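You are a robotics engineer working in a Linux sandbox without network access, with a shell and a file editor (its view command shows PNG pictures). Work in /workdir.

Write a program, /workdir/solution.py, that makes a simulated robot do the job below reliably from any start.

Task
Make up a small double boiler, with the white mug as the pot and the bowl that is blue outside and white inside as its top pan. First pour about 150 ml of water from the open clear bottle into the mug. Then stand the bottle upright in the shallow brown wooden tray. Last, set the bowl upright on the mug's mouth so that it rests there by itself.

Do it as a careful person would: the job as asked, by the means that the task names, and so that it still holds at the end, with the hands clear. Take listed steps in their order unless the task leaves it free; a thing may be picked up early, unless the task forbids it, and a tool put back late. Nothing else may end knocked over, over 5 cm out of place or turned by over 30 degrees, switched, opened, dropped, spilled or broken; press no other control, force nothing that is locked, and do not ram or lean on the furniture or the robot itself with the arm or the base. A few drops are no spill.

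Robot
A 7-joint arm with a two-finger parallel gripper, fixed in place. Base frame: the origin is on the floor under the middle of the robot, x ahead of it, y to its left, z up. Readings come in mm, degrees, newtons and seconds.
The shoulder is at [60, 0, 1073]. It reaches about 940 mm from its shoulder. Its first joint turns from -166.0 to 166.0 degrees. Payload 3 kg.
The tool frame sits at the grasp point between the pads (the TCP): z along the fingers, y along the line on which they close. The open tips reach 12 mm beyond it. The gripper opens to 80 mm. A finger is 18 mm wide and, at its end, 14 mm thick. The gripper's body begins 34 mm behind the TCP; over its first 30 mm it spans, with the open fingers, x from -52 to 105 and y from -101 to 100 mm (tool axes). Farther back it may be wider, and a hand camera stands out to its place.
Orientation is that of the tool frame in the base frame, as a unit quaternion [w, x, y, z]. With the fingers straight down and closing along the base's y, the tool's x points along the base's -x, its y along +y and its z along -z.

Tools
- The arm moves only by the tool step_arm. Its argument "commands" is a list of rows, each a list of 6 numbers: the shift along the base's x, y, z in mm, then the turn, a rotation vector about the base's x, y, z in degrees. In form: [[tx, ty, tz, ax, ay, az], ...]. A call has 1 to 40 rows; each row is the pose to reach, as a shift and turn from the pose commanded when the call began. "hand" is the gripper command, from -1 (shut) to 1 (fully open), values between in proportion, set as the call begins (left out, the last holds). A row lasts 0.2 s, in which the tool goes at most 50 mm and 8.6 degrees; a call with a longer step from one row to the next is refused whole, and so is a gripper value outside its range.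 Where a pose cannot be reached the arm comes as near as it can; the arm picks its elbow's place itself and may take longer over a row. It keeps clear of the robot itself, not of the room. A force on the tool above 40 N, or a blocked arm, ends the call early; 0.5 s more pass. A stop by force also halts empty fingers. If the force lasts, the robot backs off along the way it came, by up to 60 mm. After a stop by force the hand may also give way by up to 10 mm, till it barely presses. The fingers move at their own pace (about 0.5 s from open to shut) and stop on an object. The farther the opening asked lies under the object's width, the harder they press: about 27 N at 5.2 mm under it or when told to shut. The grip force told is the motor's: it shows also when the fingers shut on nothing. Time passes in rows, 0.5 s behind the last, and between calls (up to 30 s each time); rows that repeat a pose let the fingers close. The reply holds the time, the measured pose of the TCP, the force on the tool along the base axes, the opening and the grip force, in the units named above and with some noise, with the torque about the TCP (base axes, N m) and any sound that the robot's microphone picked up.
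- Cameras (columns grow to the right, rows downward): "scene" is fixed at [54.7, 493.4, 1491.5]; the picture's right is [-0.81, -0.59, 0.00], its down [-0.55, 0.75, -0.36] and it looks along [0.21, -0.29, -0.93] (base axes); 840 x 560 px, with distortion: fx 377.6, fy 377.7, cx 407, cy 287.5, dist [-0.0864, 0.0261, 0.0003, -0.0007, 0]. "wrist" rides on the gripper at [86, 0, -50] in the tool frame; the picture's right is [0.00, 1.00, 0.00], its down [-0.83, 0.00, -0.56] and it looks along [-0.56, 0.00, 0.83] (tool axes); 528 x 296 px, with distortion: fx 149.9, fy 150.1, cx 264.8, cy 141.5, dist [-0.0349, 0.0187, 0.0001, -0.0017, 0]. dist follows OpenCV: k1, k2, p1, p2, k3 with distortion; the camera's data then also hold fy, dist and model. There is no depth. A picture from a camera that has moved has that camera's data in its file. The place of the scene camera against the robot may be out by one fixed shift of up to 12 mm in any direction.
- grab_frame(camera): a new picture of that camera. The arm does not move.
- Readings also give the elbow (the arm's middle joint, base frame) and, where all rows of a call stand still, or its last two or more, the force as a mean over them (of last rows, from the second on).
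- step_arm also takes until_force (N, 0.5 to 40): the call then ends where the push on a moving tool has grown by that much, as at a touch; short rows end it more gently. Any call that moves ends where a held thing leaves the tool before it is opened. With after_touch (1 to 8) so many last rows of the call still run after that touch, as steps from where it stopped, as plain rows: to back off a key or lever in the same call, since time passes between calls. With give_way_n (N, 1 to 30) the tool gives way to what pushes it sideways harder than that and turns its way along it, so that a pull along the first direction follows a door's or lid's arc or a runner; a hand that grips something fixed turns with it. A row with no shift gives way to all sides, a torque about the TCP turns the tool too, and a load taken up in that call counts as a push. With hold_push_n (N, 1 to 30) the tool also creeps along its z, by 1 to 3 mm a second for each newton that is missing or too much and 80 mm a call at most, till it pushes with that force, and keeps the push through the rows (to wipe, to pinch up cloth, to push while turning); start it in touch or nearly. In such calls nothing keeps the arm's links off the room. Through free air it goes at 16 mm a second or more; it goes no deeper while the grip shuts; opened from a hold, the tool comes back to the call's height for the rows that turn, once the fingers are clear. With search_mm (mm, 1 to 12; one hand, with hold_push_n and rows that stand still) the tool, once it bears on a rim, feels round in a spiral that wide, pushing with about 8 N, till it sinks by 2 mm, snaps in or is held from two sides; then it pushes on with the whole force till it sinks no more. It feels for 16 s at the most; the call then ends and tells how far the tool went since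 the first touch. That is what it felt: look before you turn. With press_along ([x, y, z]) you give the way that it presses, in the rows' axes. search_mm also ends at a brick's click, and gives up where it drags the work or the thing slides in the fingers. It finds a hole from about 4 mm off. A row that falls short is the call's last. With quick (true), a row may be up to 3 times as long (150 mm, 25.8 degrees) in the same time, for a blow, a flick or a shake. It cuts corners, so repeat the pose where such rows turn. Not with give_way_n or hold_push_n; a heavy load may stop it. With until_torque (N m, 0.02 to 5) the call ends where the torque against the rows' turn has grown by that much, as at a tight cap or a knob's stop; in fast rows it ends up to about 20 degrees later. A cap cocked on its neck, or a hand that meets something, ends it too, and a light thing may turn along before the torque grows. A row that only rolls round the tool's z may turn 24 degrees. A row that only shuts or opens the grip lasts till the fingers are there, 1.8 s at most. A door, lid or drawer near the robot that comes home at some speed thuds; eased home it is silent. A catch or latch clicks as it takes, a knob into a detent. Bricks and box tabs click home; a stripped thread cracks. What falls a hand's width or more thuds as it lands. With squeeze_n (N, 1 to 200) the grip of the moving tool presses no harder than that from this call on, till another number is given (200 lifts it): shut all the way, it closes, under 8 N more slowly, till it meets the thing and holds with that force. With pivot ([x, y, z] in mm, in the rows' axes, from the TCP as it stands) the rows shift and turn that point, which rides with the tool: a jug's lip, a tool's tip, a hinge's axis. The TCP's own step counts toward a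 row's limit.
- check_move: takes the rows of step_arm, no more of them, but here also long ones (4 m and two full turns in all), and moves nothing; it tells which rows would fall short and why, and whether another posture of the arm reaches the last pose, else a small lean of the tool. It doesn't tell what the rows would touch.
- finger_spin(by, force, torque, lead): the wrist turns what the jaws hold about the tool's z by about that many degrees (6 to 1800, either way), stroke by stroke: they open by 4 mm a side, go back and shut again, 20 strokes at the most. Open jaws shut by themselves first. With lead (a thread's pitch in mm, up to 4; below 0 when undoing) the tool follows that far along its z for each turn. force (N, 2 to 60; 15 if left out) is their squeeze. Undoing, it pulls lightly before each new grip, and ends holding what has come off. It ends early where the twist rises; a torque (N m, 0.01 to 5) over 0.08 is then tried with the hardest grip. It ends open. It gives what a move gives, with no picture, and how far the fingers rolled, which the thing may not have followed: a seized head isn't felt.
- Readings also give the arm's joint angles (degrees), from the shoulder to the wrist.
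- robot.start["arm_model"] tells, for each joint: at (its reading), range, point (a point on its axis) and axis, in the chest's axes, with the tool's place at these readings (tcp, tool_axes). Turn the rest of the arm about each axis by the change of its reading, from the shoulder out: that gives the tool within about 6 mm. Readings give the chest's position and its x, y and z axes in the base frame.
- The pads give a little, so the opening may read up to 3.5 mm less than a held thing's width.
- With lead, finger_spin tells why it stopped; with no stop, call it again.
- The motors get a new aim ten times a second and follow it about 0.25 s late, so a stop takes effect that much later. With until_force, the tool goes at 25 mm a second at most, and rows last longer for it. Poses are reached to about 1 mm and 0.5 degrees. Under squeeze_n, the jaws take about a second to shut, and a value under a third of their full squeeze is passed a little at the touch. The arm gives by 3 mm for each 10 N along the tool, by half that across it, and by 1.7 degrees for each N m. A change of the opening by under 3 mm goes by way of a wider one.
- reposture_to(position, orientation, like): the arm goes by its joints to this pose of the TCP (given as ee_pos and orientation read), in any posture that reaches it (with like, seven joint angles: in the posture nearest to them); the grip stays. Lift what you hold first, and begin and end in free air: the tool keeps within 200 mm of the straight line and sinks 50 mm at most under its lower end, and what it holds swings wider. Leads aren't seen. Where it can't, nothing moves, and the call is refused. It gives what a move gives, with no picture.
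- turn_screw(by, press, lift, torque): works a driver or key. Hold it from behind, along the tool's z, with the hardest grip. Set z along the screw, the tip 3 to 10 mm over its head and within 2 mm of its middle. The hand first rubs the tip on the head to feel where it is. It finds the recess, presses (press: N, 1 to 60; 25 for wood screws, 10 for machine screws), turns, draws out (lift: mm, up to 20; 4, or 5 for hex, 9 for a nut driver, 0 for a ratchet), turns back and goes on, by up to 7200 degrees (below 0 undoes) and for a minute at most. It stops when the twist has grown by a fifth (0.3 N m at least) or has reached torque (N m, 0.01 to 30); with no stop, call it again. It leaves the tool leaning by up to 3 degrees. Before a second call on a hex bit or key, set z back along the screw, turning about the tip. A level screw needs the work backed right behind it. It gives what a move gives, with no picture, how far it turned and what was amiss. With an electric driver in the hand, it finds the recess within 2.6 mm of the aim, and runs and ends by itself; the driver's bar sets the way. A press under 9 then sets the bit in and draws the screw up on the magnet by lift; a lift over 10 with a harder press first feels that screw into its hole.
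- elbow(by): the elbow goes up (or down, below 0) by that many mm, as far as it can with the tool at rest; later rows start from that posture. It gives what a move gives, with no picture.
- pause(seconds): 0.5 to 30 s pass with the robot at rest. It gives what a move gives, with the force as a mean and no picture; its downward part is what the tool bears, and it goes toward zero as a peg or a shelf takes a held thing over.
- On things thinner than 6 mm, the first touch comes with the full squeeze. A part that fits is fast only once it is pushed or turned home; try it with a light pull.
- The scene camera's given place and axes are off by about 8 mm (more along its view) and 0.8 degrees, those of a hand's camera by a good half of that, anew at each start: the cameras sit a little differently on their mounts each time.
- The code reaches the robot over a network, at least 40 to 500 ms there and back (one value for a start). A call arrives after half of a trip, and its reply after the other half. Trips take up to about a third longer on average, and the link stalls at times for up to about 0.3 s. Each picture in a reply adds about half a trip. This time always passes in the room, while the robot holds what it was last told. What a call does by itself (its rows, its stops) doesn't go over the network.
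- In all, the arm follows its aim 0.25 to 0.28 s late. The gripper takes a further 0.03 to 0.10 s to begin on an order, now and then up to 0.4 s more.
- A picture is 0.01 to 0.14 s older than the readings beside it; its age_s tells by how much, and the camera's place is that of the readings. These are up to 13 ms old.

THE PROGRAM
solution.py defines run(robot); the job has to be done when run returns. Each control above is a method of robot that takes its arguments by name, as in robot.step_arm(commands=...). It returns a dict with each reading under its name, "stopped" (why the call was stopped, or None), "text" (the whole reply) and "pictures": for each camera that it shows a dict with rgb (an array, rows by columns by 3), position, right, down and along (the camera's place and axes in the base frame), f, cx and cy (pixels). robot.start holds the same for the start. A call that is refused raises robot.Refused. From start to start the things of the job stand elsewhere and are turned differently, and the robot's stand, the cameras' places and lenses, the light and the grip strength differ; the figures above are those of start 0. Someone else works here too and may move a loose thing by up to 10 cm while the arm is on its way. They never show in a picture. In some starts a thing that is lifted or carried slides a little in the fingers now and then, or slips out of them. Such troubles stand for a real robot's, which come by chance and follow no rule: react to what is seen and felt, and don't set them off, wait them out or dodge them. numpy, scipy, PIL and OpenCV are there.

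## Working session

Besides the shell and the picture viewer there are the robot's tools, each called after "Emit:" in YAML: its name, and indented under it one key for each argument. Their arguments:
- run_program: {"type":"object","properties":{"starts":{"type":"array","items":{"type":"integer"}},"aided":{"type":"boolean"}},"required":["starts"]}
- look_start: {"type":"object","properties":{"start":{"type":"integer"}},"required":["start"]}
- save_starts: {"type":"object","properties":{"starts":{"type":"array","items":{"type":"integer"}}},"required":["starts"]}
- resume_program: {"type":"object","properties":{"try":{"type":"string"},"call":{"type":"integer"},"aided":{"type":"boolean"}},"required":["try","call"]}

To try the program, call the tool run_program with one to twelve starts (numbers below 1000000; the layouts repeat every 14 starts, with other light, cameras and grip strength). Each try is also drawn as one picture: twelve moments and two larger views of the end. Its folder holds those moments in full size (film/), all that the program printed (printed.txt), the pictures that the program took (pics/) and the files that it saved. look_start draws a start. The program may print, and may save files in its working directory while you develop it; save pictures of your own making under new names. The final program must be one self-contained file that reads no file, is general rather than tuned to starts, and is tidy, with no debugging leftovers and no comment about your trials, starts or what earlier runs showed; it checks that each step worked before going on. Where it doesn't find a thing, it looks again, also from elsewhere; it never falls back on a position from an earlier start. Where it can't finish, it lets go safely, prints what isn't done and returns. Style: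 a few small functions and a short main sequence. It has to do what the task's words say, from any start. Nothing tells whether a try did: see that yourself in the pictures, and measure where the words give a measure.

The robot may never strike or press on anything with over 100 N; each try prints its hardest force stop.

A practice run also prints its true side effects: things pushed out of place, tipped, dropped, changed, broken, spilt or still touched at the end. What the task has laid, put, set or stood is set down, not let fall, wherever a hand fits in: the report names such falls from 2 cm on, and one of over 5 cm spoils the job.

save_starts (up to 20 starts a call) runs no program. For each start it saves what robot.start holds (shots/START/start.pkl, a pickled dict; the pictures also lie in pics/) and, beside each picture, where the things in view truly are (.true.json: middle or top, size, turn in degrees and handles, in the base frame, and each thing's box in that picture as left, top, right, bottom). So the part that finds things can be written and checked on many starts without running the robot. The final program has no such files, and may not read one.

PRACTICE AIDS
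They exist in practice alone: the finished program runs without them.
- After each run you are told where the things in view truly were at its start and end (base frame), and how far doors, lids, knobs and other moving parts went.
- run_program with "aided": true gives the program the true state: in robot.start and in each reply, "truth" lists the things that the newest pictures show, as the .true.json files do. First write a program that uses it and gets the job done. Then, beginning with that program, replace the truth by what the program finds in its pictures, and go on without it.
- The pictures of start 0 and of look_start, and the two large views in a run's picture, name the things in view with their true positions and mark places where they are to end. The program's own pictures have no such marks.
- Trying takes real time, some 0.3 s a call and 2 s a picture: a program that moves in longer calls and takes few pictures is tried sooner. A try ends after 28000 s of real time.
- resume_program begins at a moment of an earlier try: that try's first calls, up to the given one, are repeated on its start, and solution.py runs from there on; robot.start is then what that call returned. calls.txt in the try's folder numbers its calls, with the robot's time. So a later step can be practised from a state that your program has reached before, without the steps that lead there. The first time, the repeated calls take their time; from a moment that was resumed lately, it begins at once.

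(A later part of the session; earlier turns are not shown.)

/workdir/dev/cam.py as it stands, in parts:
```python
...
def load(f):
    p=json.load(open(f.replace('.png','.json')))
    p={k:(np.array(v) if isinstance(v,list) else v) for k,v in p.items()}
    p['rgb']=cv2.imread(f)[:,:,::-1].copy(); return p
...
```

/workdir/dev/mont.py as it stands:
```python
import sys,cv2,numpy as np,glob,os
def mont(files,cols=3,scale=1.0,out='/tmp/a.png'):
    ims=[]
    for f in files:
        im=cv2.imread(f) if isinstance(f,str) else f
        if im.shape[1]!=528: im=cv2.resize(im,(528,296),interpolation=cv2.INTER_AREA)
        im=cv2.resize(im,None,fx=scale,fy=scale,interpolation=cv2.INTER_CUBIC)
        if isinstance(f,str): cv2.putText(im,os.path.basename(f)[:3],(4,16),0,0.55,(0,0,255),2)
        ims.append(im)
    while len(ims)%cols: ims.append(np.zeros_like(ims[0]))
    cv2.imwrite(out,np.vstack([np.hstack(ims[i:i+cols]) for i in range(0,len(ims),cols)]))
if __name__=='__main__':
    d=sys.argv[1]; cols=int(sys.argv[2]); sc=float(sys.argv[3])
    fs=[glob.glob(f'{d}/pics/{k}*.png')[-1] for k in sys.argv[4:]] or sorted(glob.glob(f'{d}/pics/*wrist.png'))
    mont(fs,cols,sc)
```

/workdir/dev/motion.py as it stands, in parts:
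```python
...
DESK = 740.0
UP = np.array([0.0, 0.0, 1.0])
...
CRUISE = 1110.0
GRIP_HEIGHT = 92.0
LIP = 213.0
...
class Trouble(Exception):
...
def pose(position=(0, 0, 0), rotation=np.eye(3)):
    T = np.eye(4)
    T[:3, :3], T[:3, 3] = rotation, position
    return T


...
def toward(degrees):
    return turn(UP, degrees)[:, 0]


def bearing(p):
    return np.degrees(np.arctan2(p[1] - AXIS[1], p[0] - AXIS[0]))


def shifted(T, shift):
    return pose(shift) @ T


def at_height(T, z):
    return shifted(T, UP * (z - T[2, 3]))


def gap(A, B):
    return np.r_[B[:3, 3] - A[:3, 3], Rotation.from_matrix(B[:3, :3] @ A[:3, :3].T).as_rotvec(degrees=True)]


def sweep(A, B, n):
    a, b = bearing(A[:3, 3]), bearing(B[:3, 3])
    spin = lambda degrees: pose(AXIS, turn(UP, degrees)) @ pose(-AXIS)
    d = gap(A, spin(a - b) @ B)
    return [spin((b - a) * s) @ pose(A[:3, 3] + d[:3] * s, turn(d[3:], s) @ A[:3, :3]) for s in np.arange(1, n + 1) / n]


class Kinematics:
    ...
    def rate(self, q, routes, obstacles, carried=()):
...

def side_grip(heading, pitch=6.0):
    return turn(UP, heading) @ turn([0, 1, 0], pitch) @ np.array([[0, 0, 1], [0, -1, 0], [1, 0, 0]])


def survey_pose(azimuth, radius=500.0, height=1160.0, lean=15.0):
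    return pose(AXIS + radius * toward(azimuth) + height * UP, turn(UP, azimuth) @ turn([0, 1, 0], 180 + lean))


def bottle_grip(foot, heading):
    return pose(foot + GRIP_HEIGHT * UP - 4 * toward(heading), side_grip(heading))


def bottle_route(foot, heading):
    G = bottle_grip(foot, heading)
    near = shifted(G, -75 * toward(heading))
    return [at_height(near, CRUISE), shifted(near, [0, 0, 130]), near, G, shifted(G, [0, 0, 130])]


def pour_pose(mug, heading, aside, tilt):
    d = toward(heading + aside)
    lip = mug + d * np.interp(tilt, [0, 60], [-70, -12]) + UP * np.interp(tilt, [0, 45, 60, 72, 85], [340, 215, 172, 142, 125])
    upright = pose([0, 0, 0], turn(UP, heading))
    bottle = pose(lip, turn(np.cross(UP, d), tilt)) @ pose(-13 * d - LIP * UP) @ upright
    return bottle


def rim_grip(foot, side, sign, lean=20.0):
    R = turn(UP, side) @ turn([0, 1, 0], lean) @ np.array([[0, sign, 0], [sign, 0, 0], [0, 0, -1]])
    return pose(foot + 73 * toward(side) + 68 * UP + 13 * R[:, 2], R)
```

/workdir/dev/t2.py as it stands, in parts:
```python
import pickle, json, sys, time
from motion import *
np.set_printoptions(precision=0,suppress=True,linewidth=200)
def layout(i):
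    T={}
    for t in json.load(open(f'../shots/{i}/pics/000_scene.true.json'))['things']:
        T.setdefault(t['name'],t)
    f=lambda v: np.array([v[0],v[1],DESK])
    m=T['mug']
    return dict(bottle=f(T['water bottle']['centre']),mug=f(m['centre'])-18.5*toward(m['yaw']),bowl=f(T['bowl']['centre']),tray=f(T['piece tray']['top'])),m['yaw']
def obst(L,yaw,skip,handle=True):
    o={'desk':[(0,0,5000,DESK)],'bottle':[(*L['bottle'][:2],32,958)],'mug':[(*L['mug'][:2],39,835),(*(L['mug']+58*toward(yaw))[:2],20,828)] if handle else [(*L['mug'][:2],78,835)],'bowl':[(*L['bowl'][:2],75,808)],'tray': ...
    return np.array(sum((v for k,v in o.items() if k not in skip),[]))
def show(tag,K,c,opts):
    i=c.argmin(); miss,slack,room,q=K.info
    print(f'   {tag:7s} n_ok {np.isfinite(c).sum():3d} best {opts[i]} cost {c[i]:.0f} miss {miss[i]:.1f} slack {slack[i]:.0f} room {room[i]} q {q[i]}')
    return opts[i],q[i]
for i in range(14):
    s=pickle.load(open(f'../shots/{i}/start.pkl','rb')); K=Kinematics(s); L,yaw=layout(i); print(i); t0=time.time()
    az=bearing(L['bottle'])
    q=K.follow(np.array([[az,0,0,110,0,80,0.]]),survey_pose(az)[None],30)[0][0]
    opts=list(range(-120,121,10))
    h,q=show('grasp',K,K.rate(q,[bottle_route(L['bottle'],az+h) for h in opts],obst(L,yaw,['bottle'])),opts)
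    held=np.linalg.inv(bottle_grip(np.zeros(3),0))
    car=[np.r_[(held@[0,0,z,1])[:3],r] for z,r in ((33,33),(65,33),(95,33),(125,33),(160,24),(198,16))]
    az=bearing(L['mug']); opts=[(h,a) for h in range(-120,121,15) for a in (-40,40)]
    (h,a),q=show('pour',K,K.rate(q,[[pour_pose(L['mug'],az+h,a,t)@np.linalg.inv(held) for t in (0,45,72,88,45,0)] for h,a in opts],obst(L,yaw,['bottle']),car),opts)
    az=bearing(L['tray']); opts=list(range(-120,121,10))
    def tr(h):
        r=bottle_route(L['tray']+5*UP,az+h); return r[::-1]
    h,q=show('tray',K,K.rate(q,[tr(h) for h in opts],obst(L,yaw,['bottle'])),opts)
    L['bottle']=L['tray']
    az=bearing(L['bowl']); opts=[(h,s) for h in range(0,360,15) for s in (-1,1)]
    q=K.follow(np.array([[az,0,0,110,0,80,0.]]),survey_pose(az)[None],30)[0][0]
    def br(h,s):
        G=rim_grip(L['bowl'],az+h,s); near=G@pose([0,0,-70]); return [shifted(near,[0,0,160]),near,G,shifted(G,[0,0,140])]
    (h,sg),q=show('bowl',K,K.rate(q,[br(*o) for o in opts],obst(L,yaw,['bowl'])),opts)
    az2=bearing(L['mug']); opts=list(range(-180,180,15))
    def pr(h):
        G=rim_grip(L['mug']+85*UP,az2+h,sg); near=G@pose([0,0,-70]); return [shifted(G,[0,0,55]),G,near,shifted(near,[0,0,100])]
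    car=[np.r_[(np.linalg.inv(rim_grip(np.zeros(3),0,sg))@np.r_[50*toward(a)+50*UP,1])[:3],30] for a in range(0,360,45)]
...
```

```bash
cd /workdir/dev; python3 - <<'EOF'
s=open('motion.py').read()
s=s.replace("GRIP_HEIGHT = 92.0","GRIP_HEIGHT = 108.0").replace("pitch=6.0","pitch=4.0")
s=s.replace("    spin = lambda","    b = b if abs(b - a) > 15 else a\n    spin = lambda")
s=s.replace("[340, 215, 172, 142, 125]","[340, 210, 166, 136, 120]")
open('motion.py','w').write(s)
open('../solution.py','w').write(s+'''
import pickle
np.set_printoptions(precision=1,suppress=True,linewidth=200)
class Bot:
    def __init__(s,robot):
        s.robot=robot; s.r=robot.start; s.K=Kinematics(robot.start); s.L={}; s.log=[]; s.T={}
        s.take(robot.start['truth'])
    def take(s,truth):
        f=lambda v: np.array([v[0],v[1],DESK])
        for t in truth:
            k={'water bottle':'bottle','mug':'mug','bowl':'bowl','piece tray':'tray'}.get(t['name'])
            if not k: continue
            p=f(t.get('centre',t.get('top')))
            if k=='mug': s.yaw=t['yaw']; p=p-18.5*toward(s.yaw)
            if k in s.L and k!=getattr(s,'held',None) and np.linalg.norm(p-s.L[k])>2.5: print('  MOVED',k,s.L[k],p,s.r['time'])
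            s.L[k]=p; s.T[k]=t
    @property
    def tool(s):
        w,x,y,z=s.r['orientation']
        return pose(s.r['ee_pos'],Rotation.from_quat([x,y,z,w]).as_matrix())
    def obst(s,*skip):
        L=s.L
        o={'desk':[(0,0,5000,DESK)],'bottle':[(*L['bottle'][:2],32,958)],'mug':[(*L['mug'][:2],39,835),(*(L['mug']+58*toward(s.yaw))[:2],20,828)],'bowl':[(*L['bowl'][:2],75,808)],'tray':[(*L['tray'][:2],88,762)]}
        return np.array(sum((v for k,v in o.items() if k not in skip),[]))
    def best(s,opts,route,obst,car=()):
        c=s.K.rate(np.array(s.r['joint angles']),[route(o) for o in opts],obst,car); i=c.argmin()
        print('plan',opts[i],c[i],np.isfinite(c).sum(),s.K.info[2][i],s.K.info[3][i])
        if not np.isfinite(c[i]): raise Trouble('no route')
        return opts[i]
    def go(s,*keys,mm=35,deg=6,**kw):
        path=[]
        for A,B in zip((s.tool,)+keys,keys):
            d=gap(A,B); path+=sweep(A,B,int(max(np.linalg.norm(d[:3])/mm,np.linalg.norm(d[3:])/deg))+1)
        for k in range(0,len(path),40):
            T=s.tool
            s.r=s.robot.step_arm(commands=[list(gap(T,P)) for P in path[k:k+40]],**kw)
            extra=[l for l in s.r['text'].split('\\n') if l.split(':')[0] not in ('time','ee_pos','orientation','wrist_force','mean force','moment','width','finger_force','joint angles','elbow','chest position','chest axes',"joints allow a turn about the tool's z of")]
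            if extra: print('  EXTRA',s.r['time'],extra,[k for k in s.r if k not in s.robot.start],s.r['ee_pos'],s.r['width'])
            if s.r['stopped'] and 'until_force' not in kw: raise Trouble(s.r['stopped'])
        e=gap(s.tool,keys[-1])
        if 'until_force' not in kw and abs(e).max()>3: print('  SHORT',e,s.r['joint angles'])
    def grip(s,v):
        s.r=s.robot.step_arm(commands=[[0]*6]*5,hand=v); print('grip',v,s.r['width'],s.r['finger_force'])
    def weigh(s,t):
        s.r=s.robot.pause(seconds=t); return -s.r['mean force'][2]
    def look(s,tag,cam='wrist'):
        g=s.robot.grab_frame(camera=cam); s.take(g['truth'])
        s.log.append(dict(tag=tag,pic=g['pictures'][cam],cam=cam,tool=s.tool,width=s.r['width'],truth=dict(s.T),L=dict(s.L)))
        h=getattr(s,'held',None)
        if h: 
            t=s.T[h]; print('  in hand',tag,s.r['time'],(np.linalg.inv(s.tool)@np.r_[t['centre'],1])[:3],'tilt',t['tilt'],t['foot_top_z'],s.r['width'],s.r['finger_force'])
HEADINGS=list(range(-100,101,10))
def take_bottle(b):
    b.go(survey_pose(bearing(b.L['bottle']),470,1130),hand=1); b.look('above bottle')
    for attempt in range(4):
        foot=b.L['bottle']; az=bearing(foot)
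        h=az+b.best(HEADINGS,lambda h:bottle_route(foot,az+h),b.obst('bottle'))
        r=bottle_route(foot,h)
        b.go(r[0],shifted(r[2],[0,0,70]-50*toward(h))); b.look('hover')
        if np.linalg.norm(b.L['bottle']-foot)>10: b.go(at_height(b.tool,CRUISE)); continue
        b.go(r[2]); b.look('near')
        if np.linalg.norm(b.L['bottle']-foot)>10: b.go(at_height(b.tool,CRUISE)); continue
        b.go(shifted(r[3],-42*toward(h)),mm=15); b.look('close')
        if np.linalg.norm(b.L['bottle']-foot)>10: b.go(r[2],at_height(r[2],CRUISE)); continue
        b.go(r[3],mm=12); b.look('at'); b.grip(-1); b.held='bottle'; b.look('shut')
        try:
            b.go(shifted(r[3],[0,0,12]),mm=6); print('weight',b.weigh(2)); b.look('lifted')
            b.go(r[4]); b.look('up')
        except Trouble as e:
            print('TROUBLE',e); b.look('slipped'); b.look('slipped','scene'); b.held=None; b.grip(1); b.go(shifted(b.tool,-75*toward(h))); b.go(at_height(b.tool,CRUISE)); b.look('after slip'); continue
        return
def pour(b):
    held=np.linalg.inv(bottle_grip(np.zeros(3),0))
    car=[np.r_[(held@[0,0,z,1])[:3],r] for z,r in ((33,33),(65,33),(95,33),(125,33),(160,24),(198,16))]
    az=bearing(b.L['mug'])
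    P=lambda o,t: pour_pose(b.L['mug'],az+o[0],o[1],t)@np.linalg.inv(held)
    o=b.best([(h,a) for h in range(-120,136,15) for a in (-55,55)],lambda o:[P(o,t) for t in (0,45,72,88,45,0)],b.obst('bottle'),car)
    b.go(P(o,0),mm=30); b.look('pour0'); w0=b.weigh(15)
    b.go(*[P(o,t) for t in (15,30,45)],deg=4); b.look('pour45')
    b.go(P(o,60),deg=3); b.look('pour60')
    b.go(P(o,66),P(o,72),deg=2); b.look('pour72')
    for t in np.arange(75,95,1.5):
        b.go(P(o,t),deg=1); b.weigh(1); w=b.weigh(4); print('  ',t,round((w0-w)*102))
        if w0-w>1.2: break
    b.look('pourend')
    b.go(P(o,70),deg=4); print('poured',w0,(w0-b.weigh(15))*102)
    b.go(*[P(o,t) for t in (60,45,30,15,0)],deg=5); b.look('upright')
    return car
def stand(b,car):
    for attempt in range(4):
        foot=b.L['tray']+5*UP; az=bearing(foot)
        h=az+b.best(HEADINGS,lambda h:bottle_route(foot,az+h)[::-1],b.obst('bottle'))
        r=bottle_route(foot,h)
        b.go(shifted(r[4],-130*toward(h)-110*toward(h+90)),mm=30); b.look('tray side')
        b.go(r[4]); b.look('tray over')
        b.go(shifted(r[3],[0,0,35])); b.look('tray low')
        if np.linalg.norm(b.L['tray']-foot)<10: break
        b.go(r[4])
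    b.go(shifted(r[3],[0,0,-12]),mm=2,until_force=2); print('contact',gap(r[3],b.tool),b.weigh(2))
    b.grip(1); b.look('released'); b.held=None
    b.go(r[2],mm=15); b.look('stood'); b.go(r[1]); b.look('stood high'); b.go(r[0])
def bowl(b):
    for attempt in range(4):
        b.go(survey_pose(bearing(b.L['bowl']),560,1130),hand=0.2); b.look('above bowl')
        foot=b.L['bowl']; az=bearing(foot)
        def br(o):
            G=rim_grip(foot,az+o[0],o[1]); near=G@pose([0,0,-60]); return [at_height(near,CRUISE),shifted(near,[0,0,100]),near,G,shifted(G,[0,0,140])]
        o=b.best([(h,s) for h in range(0,360,15) for s in (-1,1)],br,b.obst('bowl')); r=br(o); sg=o[1]
        b.go(*r[:2]); b.look('bowl hover')
        if np.linalg.norm(b.L['bowl']-foot)>10: b.go(r[0]); continue
        b.go(r[2]); b.look('bowl near')
        if np.linalg.norm(b.L['bowl']-foot)>10: b.go(r[0]); continue
        b.go(r[3],mm=12); b.grip(-1); b.held='bowl'; b.look('bowl shut')
        try:
            b.go(shifted(r[3],[0,0,15]),mm=5); print('weight',b.weigh(3),b.r['moment']); b.look('bowl lifted')
            b.go(r[4],mm=20); b.look('bowl up')
        except Trouble as e:
            print('TROUBLE',e); b.look('slipped'); b.held=None; b.grip(0.2); b.go(at_height(b.tool,CRUISE)); continue
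        break
    az2=bearing(b.L['mug'])
    def pr(h):
        G=rim_grip(b.L['mug']+85*UP,az2+h,sg); near=G@pose([0,0,-60]); return [shifted(G,[0,0,55]),G,near,shifted(near,[0,0,100])]
    car=[np.r_[(np.linalg.inv(rim_grip(np.zeros(3),0,sg))@np.r_[50*toward(a)+50*UP,1])[:3],30] for a in range(0,360,45)]
    h=b.best(list(range(-180,180,15)),pr,b.obst('bowl','mug'),car); r=pr(h)
    b.go(r[0],mm=20); b.look('over mug'); r=pr(h)
    b.go(shifted(r[1],[0,0,25]),mm=15); b.look('over mug low')
    b.go(shifted(r[1],[0,0,-20]),mm=2,until_force=2); print('contact',gap(r[1],b.tool),b.weigh(2)); b.look('contact')
    b.grip(0); b.look('released'); b.held=None
    b.go(b.tool@pose([0,0,-60]),mm=12); b.look('done'); b.go(shifted(b.tool,[0,0,100])); b.look('done high'); print(b.T['bowl'],b.T['mug'])
def run(robot):
    b=Bot(robot)
    try:
        az=np.mean([bearing(b.L[k]) for k in b.L])
        for a in (45,15,-15,-45):
            b.go(survey_pose(az+a)); b.look('survey')
        take_bottle(b); car=pour(b); stand(b,car); bowl(b)
    except Trouble as e:
        print('TROUBLE',e); b.look('trouble'); b.look('trouble','scene')
    finally:
        pickle.dump(b.log,open('log.pkl','wb'))
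''')
EOF
```

```text
(no output)
```

Emit:
run_program:
  starts: [1,2]
  aided: true

```text
start 1: the program ran to its end; ended at 233 s after 121 calls; force stops 0; side effects: none; picture: runs/005_start1/film.png
truly, at the start (base frame, mm): water bottle middle [780.0, -167.0, 846.0], turned -175.0 degrees; mug middle [600.0, 80.0, 787.0], turned -45.0 degrees; piece tray top [295.0, 349.0, 745.0], turned 177.0 degrees; bowl middle [778.0, 184.0, 774.0], turned -45.0 degrees
truly, at the end (base frame, mm): water bottle middle [307.0, 334.0, 851.0], turned -54.0 degrees; mug middle [600.0, 80.0, 787.0], turned -45.0 degrees; piece tray top [295.0, 348.0, 745.0], turned 177.0 degrees; bowl middle [585.0, 94.0, 867.0], turned -82.0 degrees; lid middle [693.0, 368.0, 746.0], turned -45.0 degrees; piece tray middle [295.0, 348.0, 751.0], turned 177.0 degrees
truly, parts that move: kitchen scale tare button slides from 0 (shut) to 2 (open) mm: -0 at the start, -0 to -0 on the way, -0 at the end; work light switch turns from -10 (shut) to 10 (open) degrees: 10 at the start, 10 to 10 on the way, 10 at the end; top desk pedestal drawer slides from 0 (shut) to 455 (open) mm: 0 at the start, 0 to 0 on the way, 0 at the end; clock start key slides from 0 (shut) to 2 (open) mm: -0 at the start, -0 to -0 on the way, -0 at the end; clock minutes key slides from 0 (shut) to 2 (open) mm: -0 at the start, -0 to -0 on the way, -0 at the end; clock clear key slides from 0 (shut) to 2 (open) mm: -0 at the start, -0 to -0 on the way, -0 at the end; clock rocker turns from -6 (shut) to 6 (open) degrees: 6 at the start, 6 to 6 on the way, 6 at the end; clock battery lid turns from 0 (shut) to 110 (open) degrees: -0 at the start, -0 to -0 on the way, -0 at the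 end
ommanded pose now lies on the row's line, as far along as the tool got"] ["joints allow a turn about the tool's z of", 'stopped in row 17'] [298.4, 347.8, 857.7] 59.8
contact [-0.3  0.4  4.7 -0.  -0.1  0.3] -0.38
grip 1 79.7 0.1
  in hand released 161.8 [-6.  -9.1 -2.9] tilt 3 [744.0, 961.0] 79.7 0.1
  MOVED bottle [298. 338. 740.] [307. 334. 740.] 164.0
plan (120, 1) 176.65270449692392 14 [ 26.7 172.8  50.3  92.1 228.2] [ 11.   33.9  13.8  93.3 -34.6  50.9  -0.8]
grip -1 11.5 28.6
  in hand bowl shut 181.5 [ -0.3 -60.9  41.8] tilt 0 [741.0, 810.0] 11.5 28.6
weight 3.31 [0.15, 0.13, -0.04]
  in hand bowl lifted 187.8 [  0.3 -61.1  42.5] tilt 1 [757.0, 828.0] 11.5 29.2
  EXTRA 190.4 ['stopped in row 7: the held thing left the tool; the commanded pose is now the measured one'] ["joints allow a turn about the tool's z of", 'stopped in row 7'] [730.3, 233.2, 928.4] 0.2
TROUBLE stopped in row 7: the held thing left the tool; the commanded pose is now the measured one
  in hand slipped 190.4 [ -0.2  54.4 143.4] tilt 1 [740.0, 810.0] 0.2 20.2
grip 0.2 48.4 0.0
plan (135, 1) 176.65127529434264 19 [ 26.7 107.1  40.3  98.8 185.9] [ 12.2  24.7  14.4 109.6 -35.4  38.7 -13.2]
grip -1 10.4 28.8
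  in hand bowl shut 207.5 [ -2.6 -61.4  42.6] tilt 1 [740.0, 812.0] 10.4 28.8
weight 3.16 [0.08, 0.23, -0.01]
  in hand bowl lifted 213.6 [ -3.5 -61.4  42.4] tilt 2 [755.0, 830.0] 10.4 28.8
  in hand bowl up 216.0 [ -3.4 -61.6  42.5] tilt 2 [880.0, 953.0] 10.5 29.2
plan 120 0.0013644482036266352 23 [105.  122.7 174.4] [ 13.8  -8.7  10.  135.9 -23.5  49.4  -1.4]
  in hand over mug 219.1 [ -1.3 -61.8  42.4] tilt 3 [878.0, 956.0] 10.1 29.3
  in hand over mug low 220.8 [ -1.4 -61.8  41.8] tilt 3 [848.0, 926.0] 10.1 28.2
  EXTRA 224.0 ["stopped in row 11: the force on the tool changed by as much as was asked; the commanded pose now lies on the row's line, as far along as the tool got"] ["joints allow a turn about the tool's z of", 'stopped in row 11'] [542.7, 145.2, 888.4] 10.1
contact [-0.1 -0.4  7.6 -0.1  0.   0. ] 3.07
  in hand contact 226.7 [ -0.7 -62.   42.2] tilt 3 [831.0, 909.0] 10.1 29.1
grip 0 39.9 0.0
  in hand released 228.9 [  0.5 -55.   42.9] tilt 11 [814.0, 920.0] 39.9 0.0
{'name': 'bowl', 'centre': [585.0, 94.0, 867.0], 'size': [150.0, 148.0, 68.0], 'yaw': -82.0, 'tilt': 11, 'foot_top_z': [814.0, 920.0]} {'name': 'mug', 'centre': [600.0, 80.0, 787.0], 'size': [116.0, 78.0, 95.0], 'yaw': -45.0, 'tilt': 0, 'foot_top_z': [740.0, 835.0], 'handles': [[637.0, 42.0, 795.0]]}

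start 2: the program ran to its end; ended at 205 s after 99 calls; force stops 0; side effects: none; picture: runs/005_start2/film.png
truly, at the start (base frame, mm): water bottle middle [706.0, 93.0, 846.0], turned -95.0 degrees; mug middle [423.0, 327.0, 787.0], turned -45.0 degrees; piece tray top [317.0, 491.0, 745.0], turned -7.0 degrees; bowl middle [601.0, 431.0, 774.0], turned -45.0 degrees; piece tray middle [317.0, 491.0, 751.0], turned -7.0 degrees
truly, at the end (base frame, mm): water bottle middle [316.0, 493.0, 851.0], turned 167.0 degrees; mug middle [423.0, 327.0, 787.0], turned -45.0 degrees; bowl middle [411.0, 338.0, 867.0], turned -7.0 degrees; piece tray middle [317.0, 491.0, 751.0], turned -7.0 degrees; kitchen scale tare button middle [791.0, 141.0, 759.0], slid to -0.0 (shut 0.0, open 2.0)
truly, parts that move: kitchen scale tare button slides from 0 (shut) to 2 (open) mm: -0 at the start, -0 to -0 on the way, -0 at the end; work light switch turns from -10 (shut) to 10 (open) degrees: 10 at the start, 10 to 10 on the way, 10 at the end; clock start key slides from 0 (shut) to 2 (open) mm: -0 at the start, -0 to -0 on the way, -0 at the end; clock minutes key slides from 0 (shut) to 2 (open) mm: -0 at the start, -0 to -0 on the way, -0 at the end; clock clear key slides from 0 (shut) to 2 (open) mm: -0 at the start, -0 to -0 on the way, -0 at the end; clock rocker turns from -6 (shut) to 6 (open) degrees: 6 at the start, 6 to 6 on the way, 6 at the end; clock battery lid turns from 0 (shut) to 110 (open) degrees: -0 at the start, -0 to -0 on the way, -0 at the end
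 0.1  2.5] tilt 61 [777.0, 951.0] 58.2 38.8
  in hand pour72 65.2 [-2.9  0.3  2.5] tilt 74 [787.0, 924.0] 58.2 38.9
   75.0 -7
   76.5 6
   78.0 34
   79.5 43
   81.0 90
   82.5 123
  in hand pourend 112.3 [-3.2  0.2  2. ] tilt 84 [811.0, 914.0] 58.2 38.6
poured 4.08 118.32000000000002
  in hand upright 134.1 [-2.5 -0.3  2.9] tilt 3 [862.0, 1079.0] 58.2 38.8
plan -90 69.22455982284016 2 [ 57.3  86.1  91.5 130.3  35.3] [ 59.5  28.6  40.  100.8 -79.9 124.4 -46.8]
  in hand tray side 141.3 [-3.   0.6  2.3] tilt 3 [874.0, 1090.0] 58.2 39.0
  in hand tray over 143.5 [-2.7  0.1  2.9] tilt 2 [872.0, 1088.0] 58.2 38.4
  in hand tray low 145.2 [-2.9 -0.1  3.2] tilt 2 [778.0, 995.0] 58.3 38.7
  EXTRA 150.1 ["stopped in row 19: the force on the tool changed by as much as was asked; the commanded pose now lies on the row's line, as far along as the tool got"] ["joints allow a turn about the tool's z of", 'stopped in row 19'] [316.5, 492.6, 855.3] 58.3
contact [ 3.  -0.3  2.3  0.1 -0.4  0.1] 0.31
grip 1 80.0 0.1
  in hand released 154.8 [-4.5 -0.5 -1.5] tilt 0 [745.0, 958.0] 80.0 0.1
plan (240, -1) 176.65097791669726 20 [ 26.7 170.2  53.9  40.2 171.4] [ 19.1  25.5  12.1 107.3  20.2  42.1   6.8]
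grip -1 11.3 38.9
  in hand bowl shut 177.4 [-0.8 61.4 43.6] tilt 1 [740.0, 814.0] 11.3 38.9
weight 3.15 [-0.23, -0.05, 0.01]
  in hand bowl lifted 183.9 [-0.9 61.7 43.8] tilt 2 [754.0, 830.0] 11.3 39.4
  in hand bowl up 186.4 [-1.9 62.2 42.3] tilt 2 [878.0, 953.0] 11.3 38.7
plan -90 0.001516951957597214 16 [105.   69.1  90.2] [  8.7  -3.6  18.7 127.6  22.7  63.8 -28.4]
  in hand over mug 189.8 [-1.  61.4 43.6] tilt 2 [879.0, 954.0] 11.3 38.8
  in hand over mug low 191.6 [-0.6 61.8 43.2] tilt 2 [848.0, 924.0] 11.3 38.4
  EXTRA 194.8 ["stopped in row 11: the force on the tool changed by as much as was asked; the commanded pose now lies on the row's line, as far along as the tool got"] ["joints allow a turn about the tool's z of", 'stopped in row 11'] [458.9, 291.4, 889.1] 11.3
contact [ 1.2  0.5  8.3  0.  -0.   0.1] 3.34
  in hand contact 197.7 [-0.2 62.  43.9] tilt 2 [831.0, 908.0] 11.3 39.3
grip 0 40.5 0.1
  in hand released 200.1 [ 1.2 54.8 43. ] tilt 13 [811.0, 923.0] 40.5 0.1
{'name': 'bowl', 'centre': [411.0, 338.0, 867.0], 'size': [150.0, 148.0, 68.0], 'yaw': -7.0, 'tilt': 13, 'foot_top_z': [811.0, 923.0]} {'name': 'mug', 'centre': [423.0, 327.0, 787.0], 'size': [116.0, 78.0, 95.0], 'yaw': -45.0, 'tilt': 0, 'foot_top_z': [740.0, 835.0], 'handles': [[461.0, 289.0, 795.0]]}
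```

```bash
cd /workdir; head -48 runs/005_start1/printed.txt | cut -c1-200; head -14 runs/005_start2/printed.txt | cut -c1-200
```

```text
plan 50 0.05812911847411443 8 [ 52.3 189.1 155.5 232.5 493.5] [-20.5  35.9  -5.6 101.  110.4  70.4  41.6]
grip -1 60.8 28.1
  in hand shut 28.5 [-2.3 -0.3  4. ] tilt 0 [740.0, 953.0] 60.8 28.1
weight 4.14
  in hand lifted 32.6 [-2.4 -0.2  3.8] tilt 1 [751.0, 964.0] 60.8 28.6
  in hand up 34.4 [-1.2  0.3  4. ] tilt 0 [869.0, 1082.0] 60.8 28.6
plan (105, -55) 388.577134048069 11 [ 58.1  20.8  41.3 143.9 309.8] [-20.2  33.1   1.1 104.6  51.5 114.3  32.3]
  in hand pour0 38.9 [-2.   0.2  3.5] tilt 0 [867.0, 1081.0] 60.8 29.0
  in hand pour45 58.0 [-1.6 -0.1  4. ] tilt 45 [778.0, 989.0] 60.8 28.3
  in hand pour60 60.2 [-2.  -0.6  3.9] tilt 60 [774.0, 953.0] 60.8 29.2
  in hand pour72 62.7 [-2.4  0.1  4.2] tilt 72 [782.0, 928.0] 60.8 28.9
   75.0 7
   76.5 12
   78.0 16
   79.5 31
   81.0 41
   82.5 69
   84.0 106
   85.5 138
  in hand pourend 123.4 [-1.6 -0.   4.2] tilt 85 [813.0, 915.0] 60.7 29.0
poured 4.2 157.08
  in hand upright 145.1 [-1.5 -0.2  4.2] tilt 0 [866.0, 1079.0] 60.7 28.3
plan 100 22.35636076205629 11 [ 57.3  46.1 102.4  89.4  35.3] [  2.7  13.3  20.  115.9  53.4 117.6  42.5]
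  in hand tray side 149.0 [-3.5  0.3  3.4] tilt 3 [870.0, 1087.0] 60.4 28.4
  in hand tray over 151.1 [-5.4  0.8  0.4] tilt 4 [868.0, 1087.0] 59.9 26.2
  in hand tray low 152.7 [-4.6  0.2  1.2] tilt 4 [775.0, 993.0] 59.8 25.7
  EXTRA 157.2 ["stopped in row 17: the force on the tool changed by as much as was asked; the commanded pose now lies on the row's line, as far along as the tool got"] ["joints allow a turn about the 
contact [-0.3  0.4  4.7 -0.  -0.1  0.3] -0.38
grip 1 79.7 0.1
  in hand released 161.8 [-6.  -9.1 -2.9] tilt 3 [744.0, 961.0] 79.7 0.1
  MOVED bottle [298. 338. 740.] [307. 334. 740.] 164.0
plan (120, 1) 176.65270449692392 14 [ 26.7 172.8  50.3  92.1 228.2] [ 11.   33.9  13.8  93.3 -34.6  50.9  -0.8]
grip -1 11.5 28.6
  in hand bowl shut 181.5 [ -0.3 -60.9  41.8] tilt 0 [741.0, 810.0] 11.5 28.6
weight 3.31 [0.15, 0.13, -0.04]
  in hand bowl lifted 187.8 [  0.3 -61.1  42.5] tilt 1 [757.0, 828.0] 11.5 29.2
  EXTRA 190.4 ['stopped in row 7: the held thing left the tool; the commanded pose is now the measured one'] ["joints allow a turn about the tool's z of", 'stopped in row 7'] [730.3, 233.2, 928.4] 0.2
TROUBLE stopped in row 7: the held thing left the tool; the commanded pose is now the measured one
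  in hand slipped 190.4 [ -0.2  54.4 143.4] tilt 1 [740.0, 810.0] 0.2 20.2
grip 0.2 48.4 0.0
plan (135, 1) 176.65127529434264 19 [ 26.7 107.1  40.3  98.8 185.9] [ 12.2  24.7  14.4 109.6 -35.4  38.7 -13.2]
grip -1 10.4 28.8
  in hand bowl shut 207.5 [ -2.6 -61.4  42.6] tilt 1 [740.0, 812.0] 10.4 28.8
weight 3.16 [0.08, 0.23, -0.01]
  in hand bowl lifted 213.6 [ -3.5 -61.4  42.4] tilt 2 [755.0, 830.0] 10.4 28.8
  in hand bowl up 216.0 [ -3.4 -61.6  42.5] tilt 2 [880.0, 953.0] 10.5 29.2
plan 120 0.0013644482036266352 23 [105.  122.7 174.4] [ 13.8  -8.7  10.  135.9 -23.5  49.4  -1.4]
  in hand over mug 219.1 [ -1.3 -61.8  42.4] tilt 3 [878.0, 956.0] 10.1 29.3
  SHORT [ 3.4 -1.   1.2  0.3  0.   0.2] [23.2, -2.0, -29.2, 105.4, -1.0, 91.5, 1.2]
plan 60 0.03285727174587631 15 [ 52.3 274.2 236.2 244.9 409.6] [ 14.   30.8 -25.4 113.9 106.   88.3  39.6]
grip -1 58.4 38.8
  in hand shut 29.6 [-2.3  0.2  3.2] tilt 0 [740.0, 953.0] 58.4 38.8
weight 4.07
  in hand lifted 34.0 [-2.2  0.   3. ] tilt 0 [752.0, 965.0] 58.4 38.9
  in hand up 35.9 [-1.7 -0.1  3.1] tilt 0 [869.0, 1083.0] 58.4 38.9
plan (90, -55) 485.44571899482384 11 [ 58.1  20.8  31.5 130.2 140.1] [ 25.4  19.4 -15.5 128.3  61.2 107.6  25.7]
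  SHORT [-3.3  3.9  1.2  0.2  0.1 -0.3] [26.0, 19.9, -16.6, 127.6, 60.8, 108.2, 25.5]
  in hand pour0 40.8 [-2.6  0.5  2.7] tilt 3 [863.0, 1080.0] 58.5 39.2
  SHORT [ 0.7 -3.  -0.8  0.   0.1  0.3] [34.2, 20.9, -19.0, 129.2, 47.6, 88.3, 60.2]
  in hand pour45 60.3 [-2.4  0.3  3.4] tilt 47 [781.0, 988.0] 58.2 39.3
  in hand pour60 62.4 [-2.4  0.1  2.5] tilt 61 [777.0, 951.0] 58.2 38.8
  in hand pour72 65.2 [-2.9  0.3  2.5] tilt 74 [787.0, 924.0] 58.2 38.9
```

View /workdir/runs/005_start1/film.png

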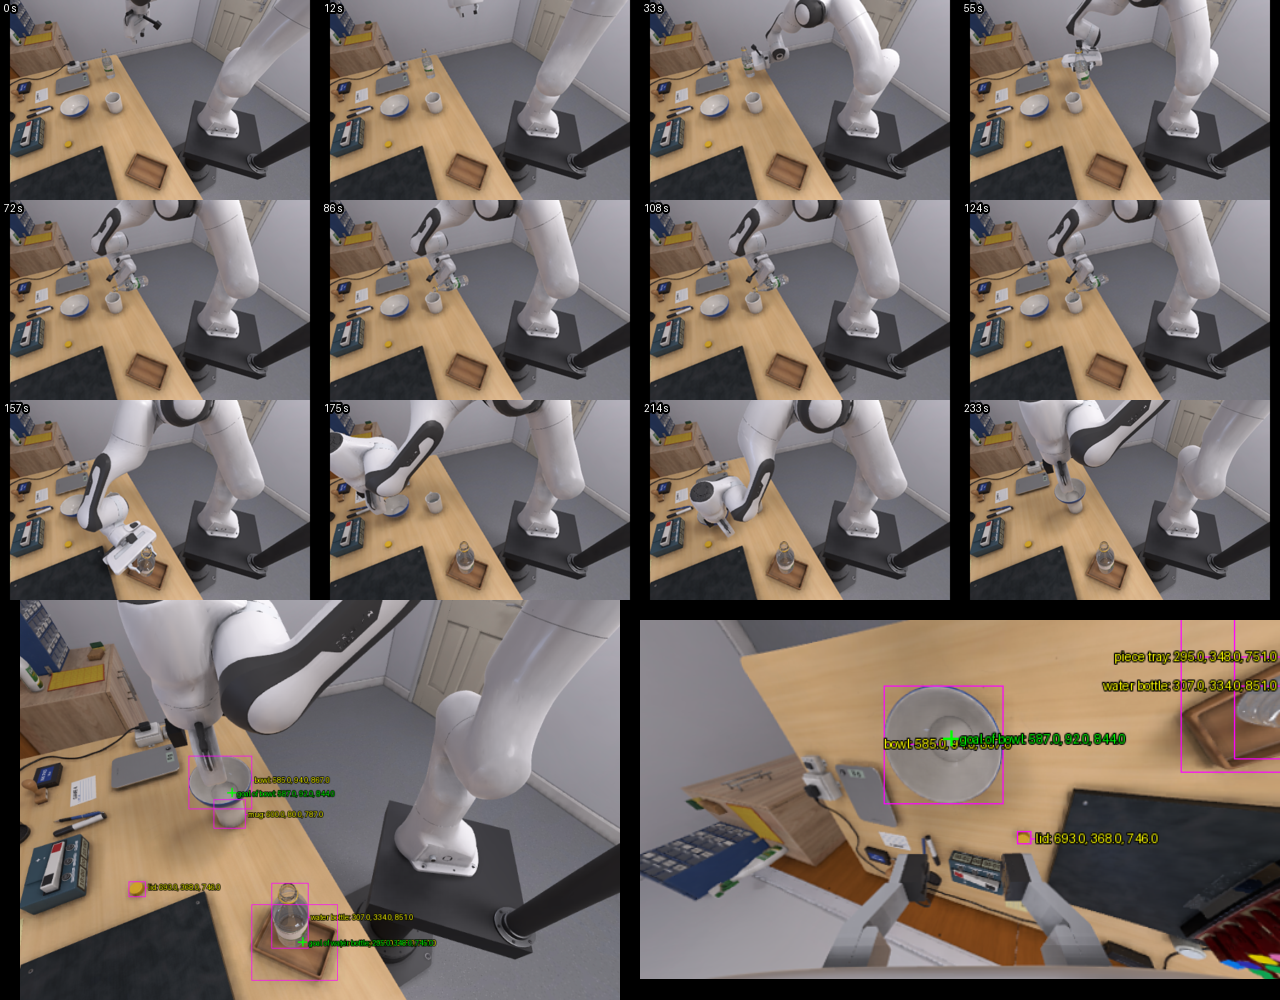

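```bash
cd /workdir/dev; cat > showlog.py <<'EOF'
import pickle,sys,cv2
from mont import mont
log=pickle.load(open(f'../runs/{sys.argv[1]}/log.pkl','rb'))
if len(sys.argv)==2: print([(i,e['tag']) for i,e in enumerate(log)]); sys.exit()
ims=[]
for i in map(int,sys.argv[3:]):
    e=log[i]; im=cv2.resize(e['pic']['rgb'][:,:,::-1].copy(),(528,296)); cv2.putText(im,f"{i} {e['tag']}",(4,290),0,0.55,(0,0,255),2); ims.append(im)
mont(ims,int(sys.argv[2]))
EOF
python3 showlog.py 005_start2; python3 showlog.py 005_start2 3 0 3 5 6 7 11 13 14 15 18 22 23 25 26 27 30 31 34; ls ../runs/005_start2/film
```

```text
[(0, 'survey'), (1, 'survey'), (2, 'survey'), (3, 'survey'), (4, 'above bottle'), (5, 'hover'), (6, 'near'), (7, 'close'), (8, 'at'), (9, 'shut'), (10, 'lifted'), (11, 'up'), (12, 'pour0'), (13, 'pour45'), (14, 'pour60'), (15, 'pour72'), (16, 'pourend'), (17, 'upright'), (18, 'tray side'), (19, 'tray over'), (20, 'tray low'), (21, 'released'), (22, 'stood'), (23, 'stood high'), (24, 'above bowl'), (25, 'bowl hover'), (26, 'bowl near'), (27, 'bowl shut'), (28, 'bowl lifted'), (29, 'bowl up'), (30, 'over mug'), (31, 'over mug low'), (32, 'contact'), (33, 'released'), (34, 'done'), (35, 'done high')]
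00_0s.png
01_12s.png
02_27s.png
03_57s.png
04_69s.png
05_82s.png
06_97s.png
07_112s.png
08_141s.png
09_171s.png
10_190s.png
11_205s.png
```

View /tmp/a.png

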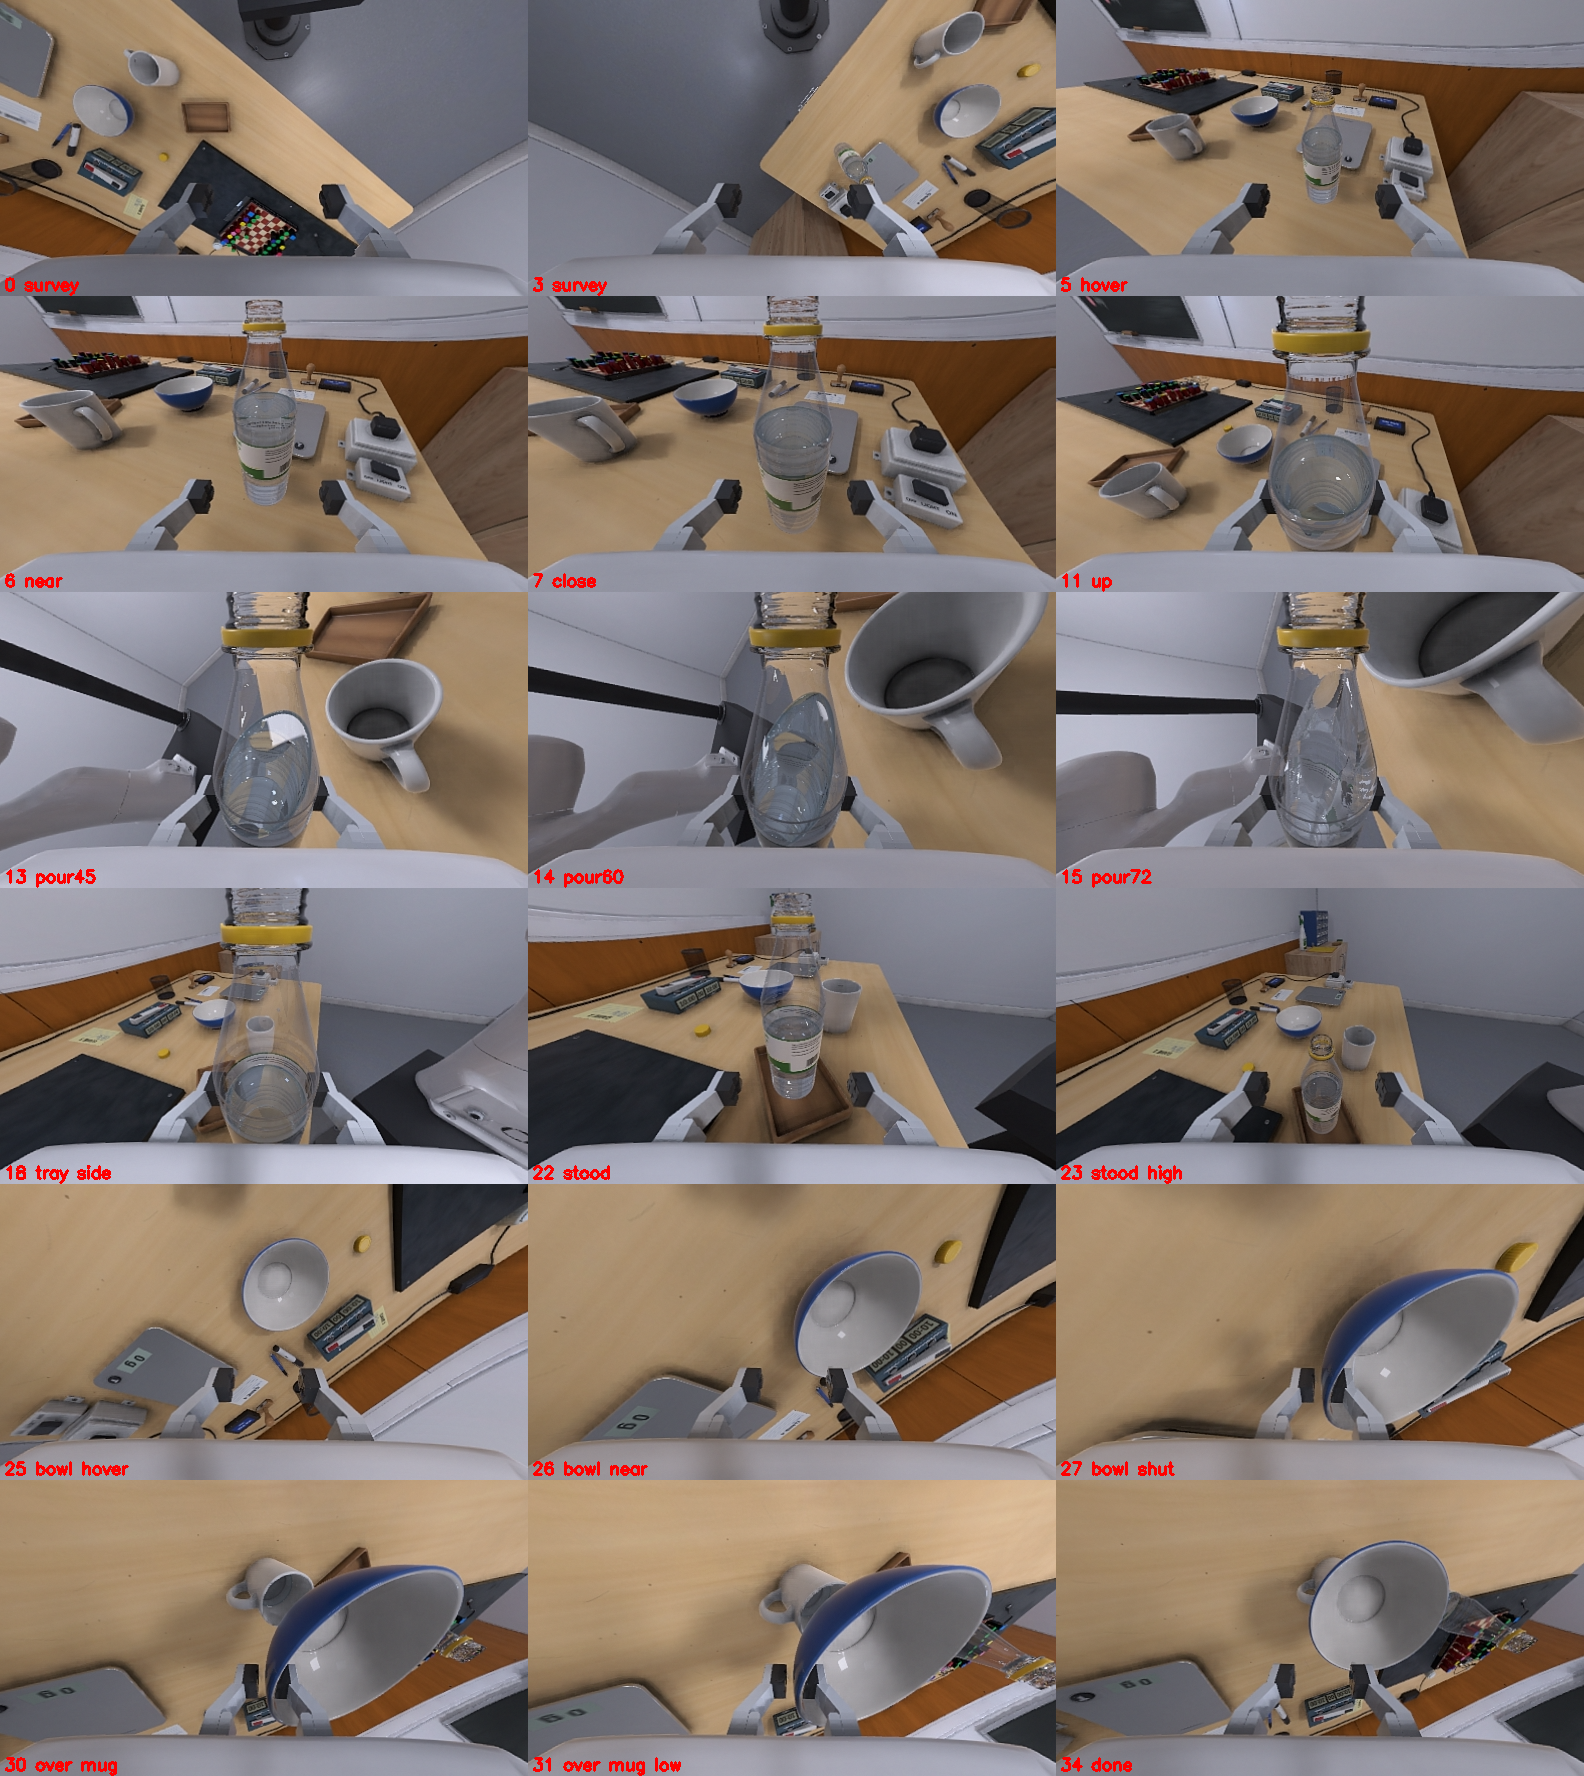

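```bash
cd /workdir; tail -12 runs/005_start2/calls.txt; python3 - <<'EOF'
import pickle
log=pickle.load(open('runs/005_start2/log.pkl','rb'))
for e in log[26:]: print(e['tag'],e['truth']['bowl']['centre'],e['truth']['bowl']['tilt'],e['tool'][:3,3],e['L']['mug'].round(1))
s=open('solution.py').read()
open('dev/aided1.py','w').write(s)
s=s[:s.index('def run(robot)')]+'''
def run(robot):
    b=Bot(robot); b.look('x'); b.held='bowl'; b.look('x')
    T0=b.tool; c=np.array(b.T['bowl']['centre']); M=np.array([409.9,340.1,0])
    T0=shifted(T0,np.r_[(M-c)[:2],0]); z0=c[2]-34
    u=T0[:3,3]-M; u[2]=0; u/=np.linalg.norm(u); v=np.cross(UP,u); print(u,z0)
    for name,w in (('u',u),('v',v)):
        for o in (-12,-8,-5,-2.5,0,2.5,5,8,12):
            b.go(shifted(T0,o*w+(843-z0)*UP),mm=6); b.weigh(0.5)
            b.go(shifted(T0,o*w+(815-z0)*UP),mm=1.5,until_force=2.5)
            wt=b.weigh(1); g=b.robot.grab_frame(camera='wrist'); b.take(g['truth']); c=np.array(b.T['bowl']['centre'])
            print('PROBE',name,o,'foot z',round(b.tool[2,3]-T0[2,3]+z0,1),'off',((b.tool-T0)[:3,3]@w).round(1),c-M,b.T['bowl']['tilt'],'w',wt,b.r['mean force'],b.T['mug']['centre'])
            b.go(shifted(T0,o*w+(843-z0)*UP),mm=6)
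'''
open('solution.py','w').write(s)
EOF
```

```text
88 190.0 s grab_frame
89 191.6 s step_arm
90 191.8 s grab_frame
91 194.8 s step_arm
92 197.7 s pause
93 197.9 s grab_frame
94 200.1 s step_arm
95 200.3 s grab_frame
96 202.3 s step_arm
97 202.5 s grab_frame
98 204.0 s step_arm
99 204.3 s grab_frame
bowl near [601.0, 431.0, 774.0] 0 [614.9 341.6 849.2] [409.9 340.1 740. ]
bowl shut [600.0, 436.0, 777.0] 1 [609.8 364.2 797.5] [409.9 340.1 740. ]
bowl lifted [601.0, 436.0, 792.0] 2 [611.  363.6 811.5] [409.9 340.1 740. ]
bowl up [602.0, 435.0, 916.0] 2 [610.8 362.6 934.5] [409.9 340.1 740. ]
over mug [408.0, 345.0, 917.0] 2 [457.5 292.  937.1] [409.9 340.1 740. ]
over mug low [407.0, 342.0, 886.0] 2 [457.4 289.4 905.5] [409.9 340.1 740. ]
contact [408.0, 344.0, 869.0] 2 [459.  291.4 889.1] [409.9 340.1 740. ]
released [411.0, 338.0, 867.0] 13 [458.  291.4 888.7] [409.9 340.1 740. ]
done [411.0, 338.0, 867.0] 13 [472.6 275.1 946.2] [409.9 340.1 740. ]
done high [411.0, 338.0, 867.0] 13 [ 473.   274.9 1045.8] [409.9 340.1 740. ]
```

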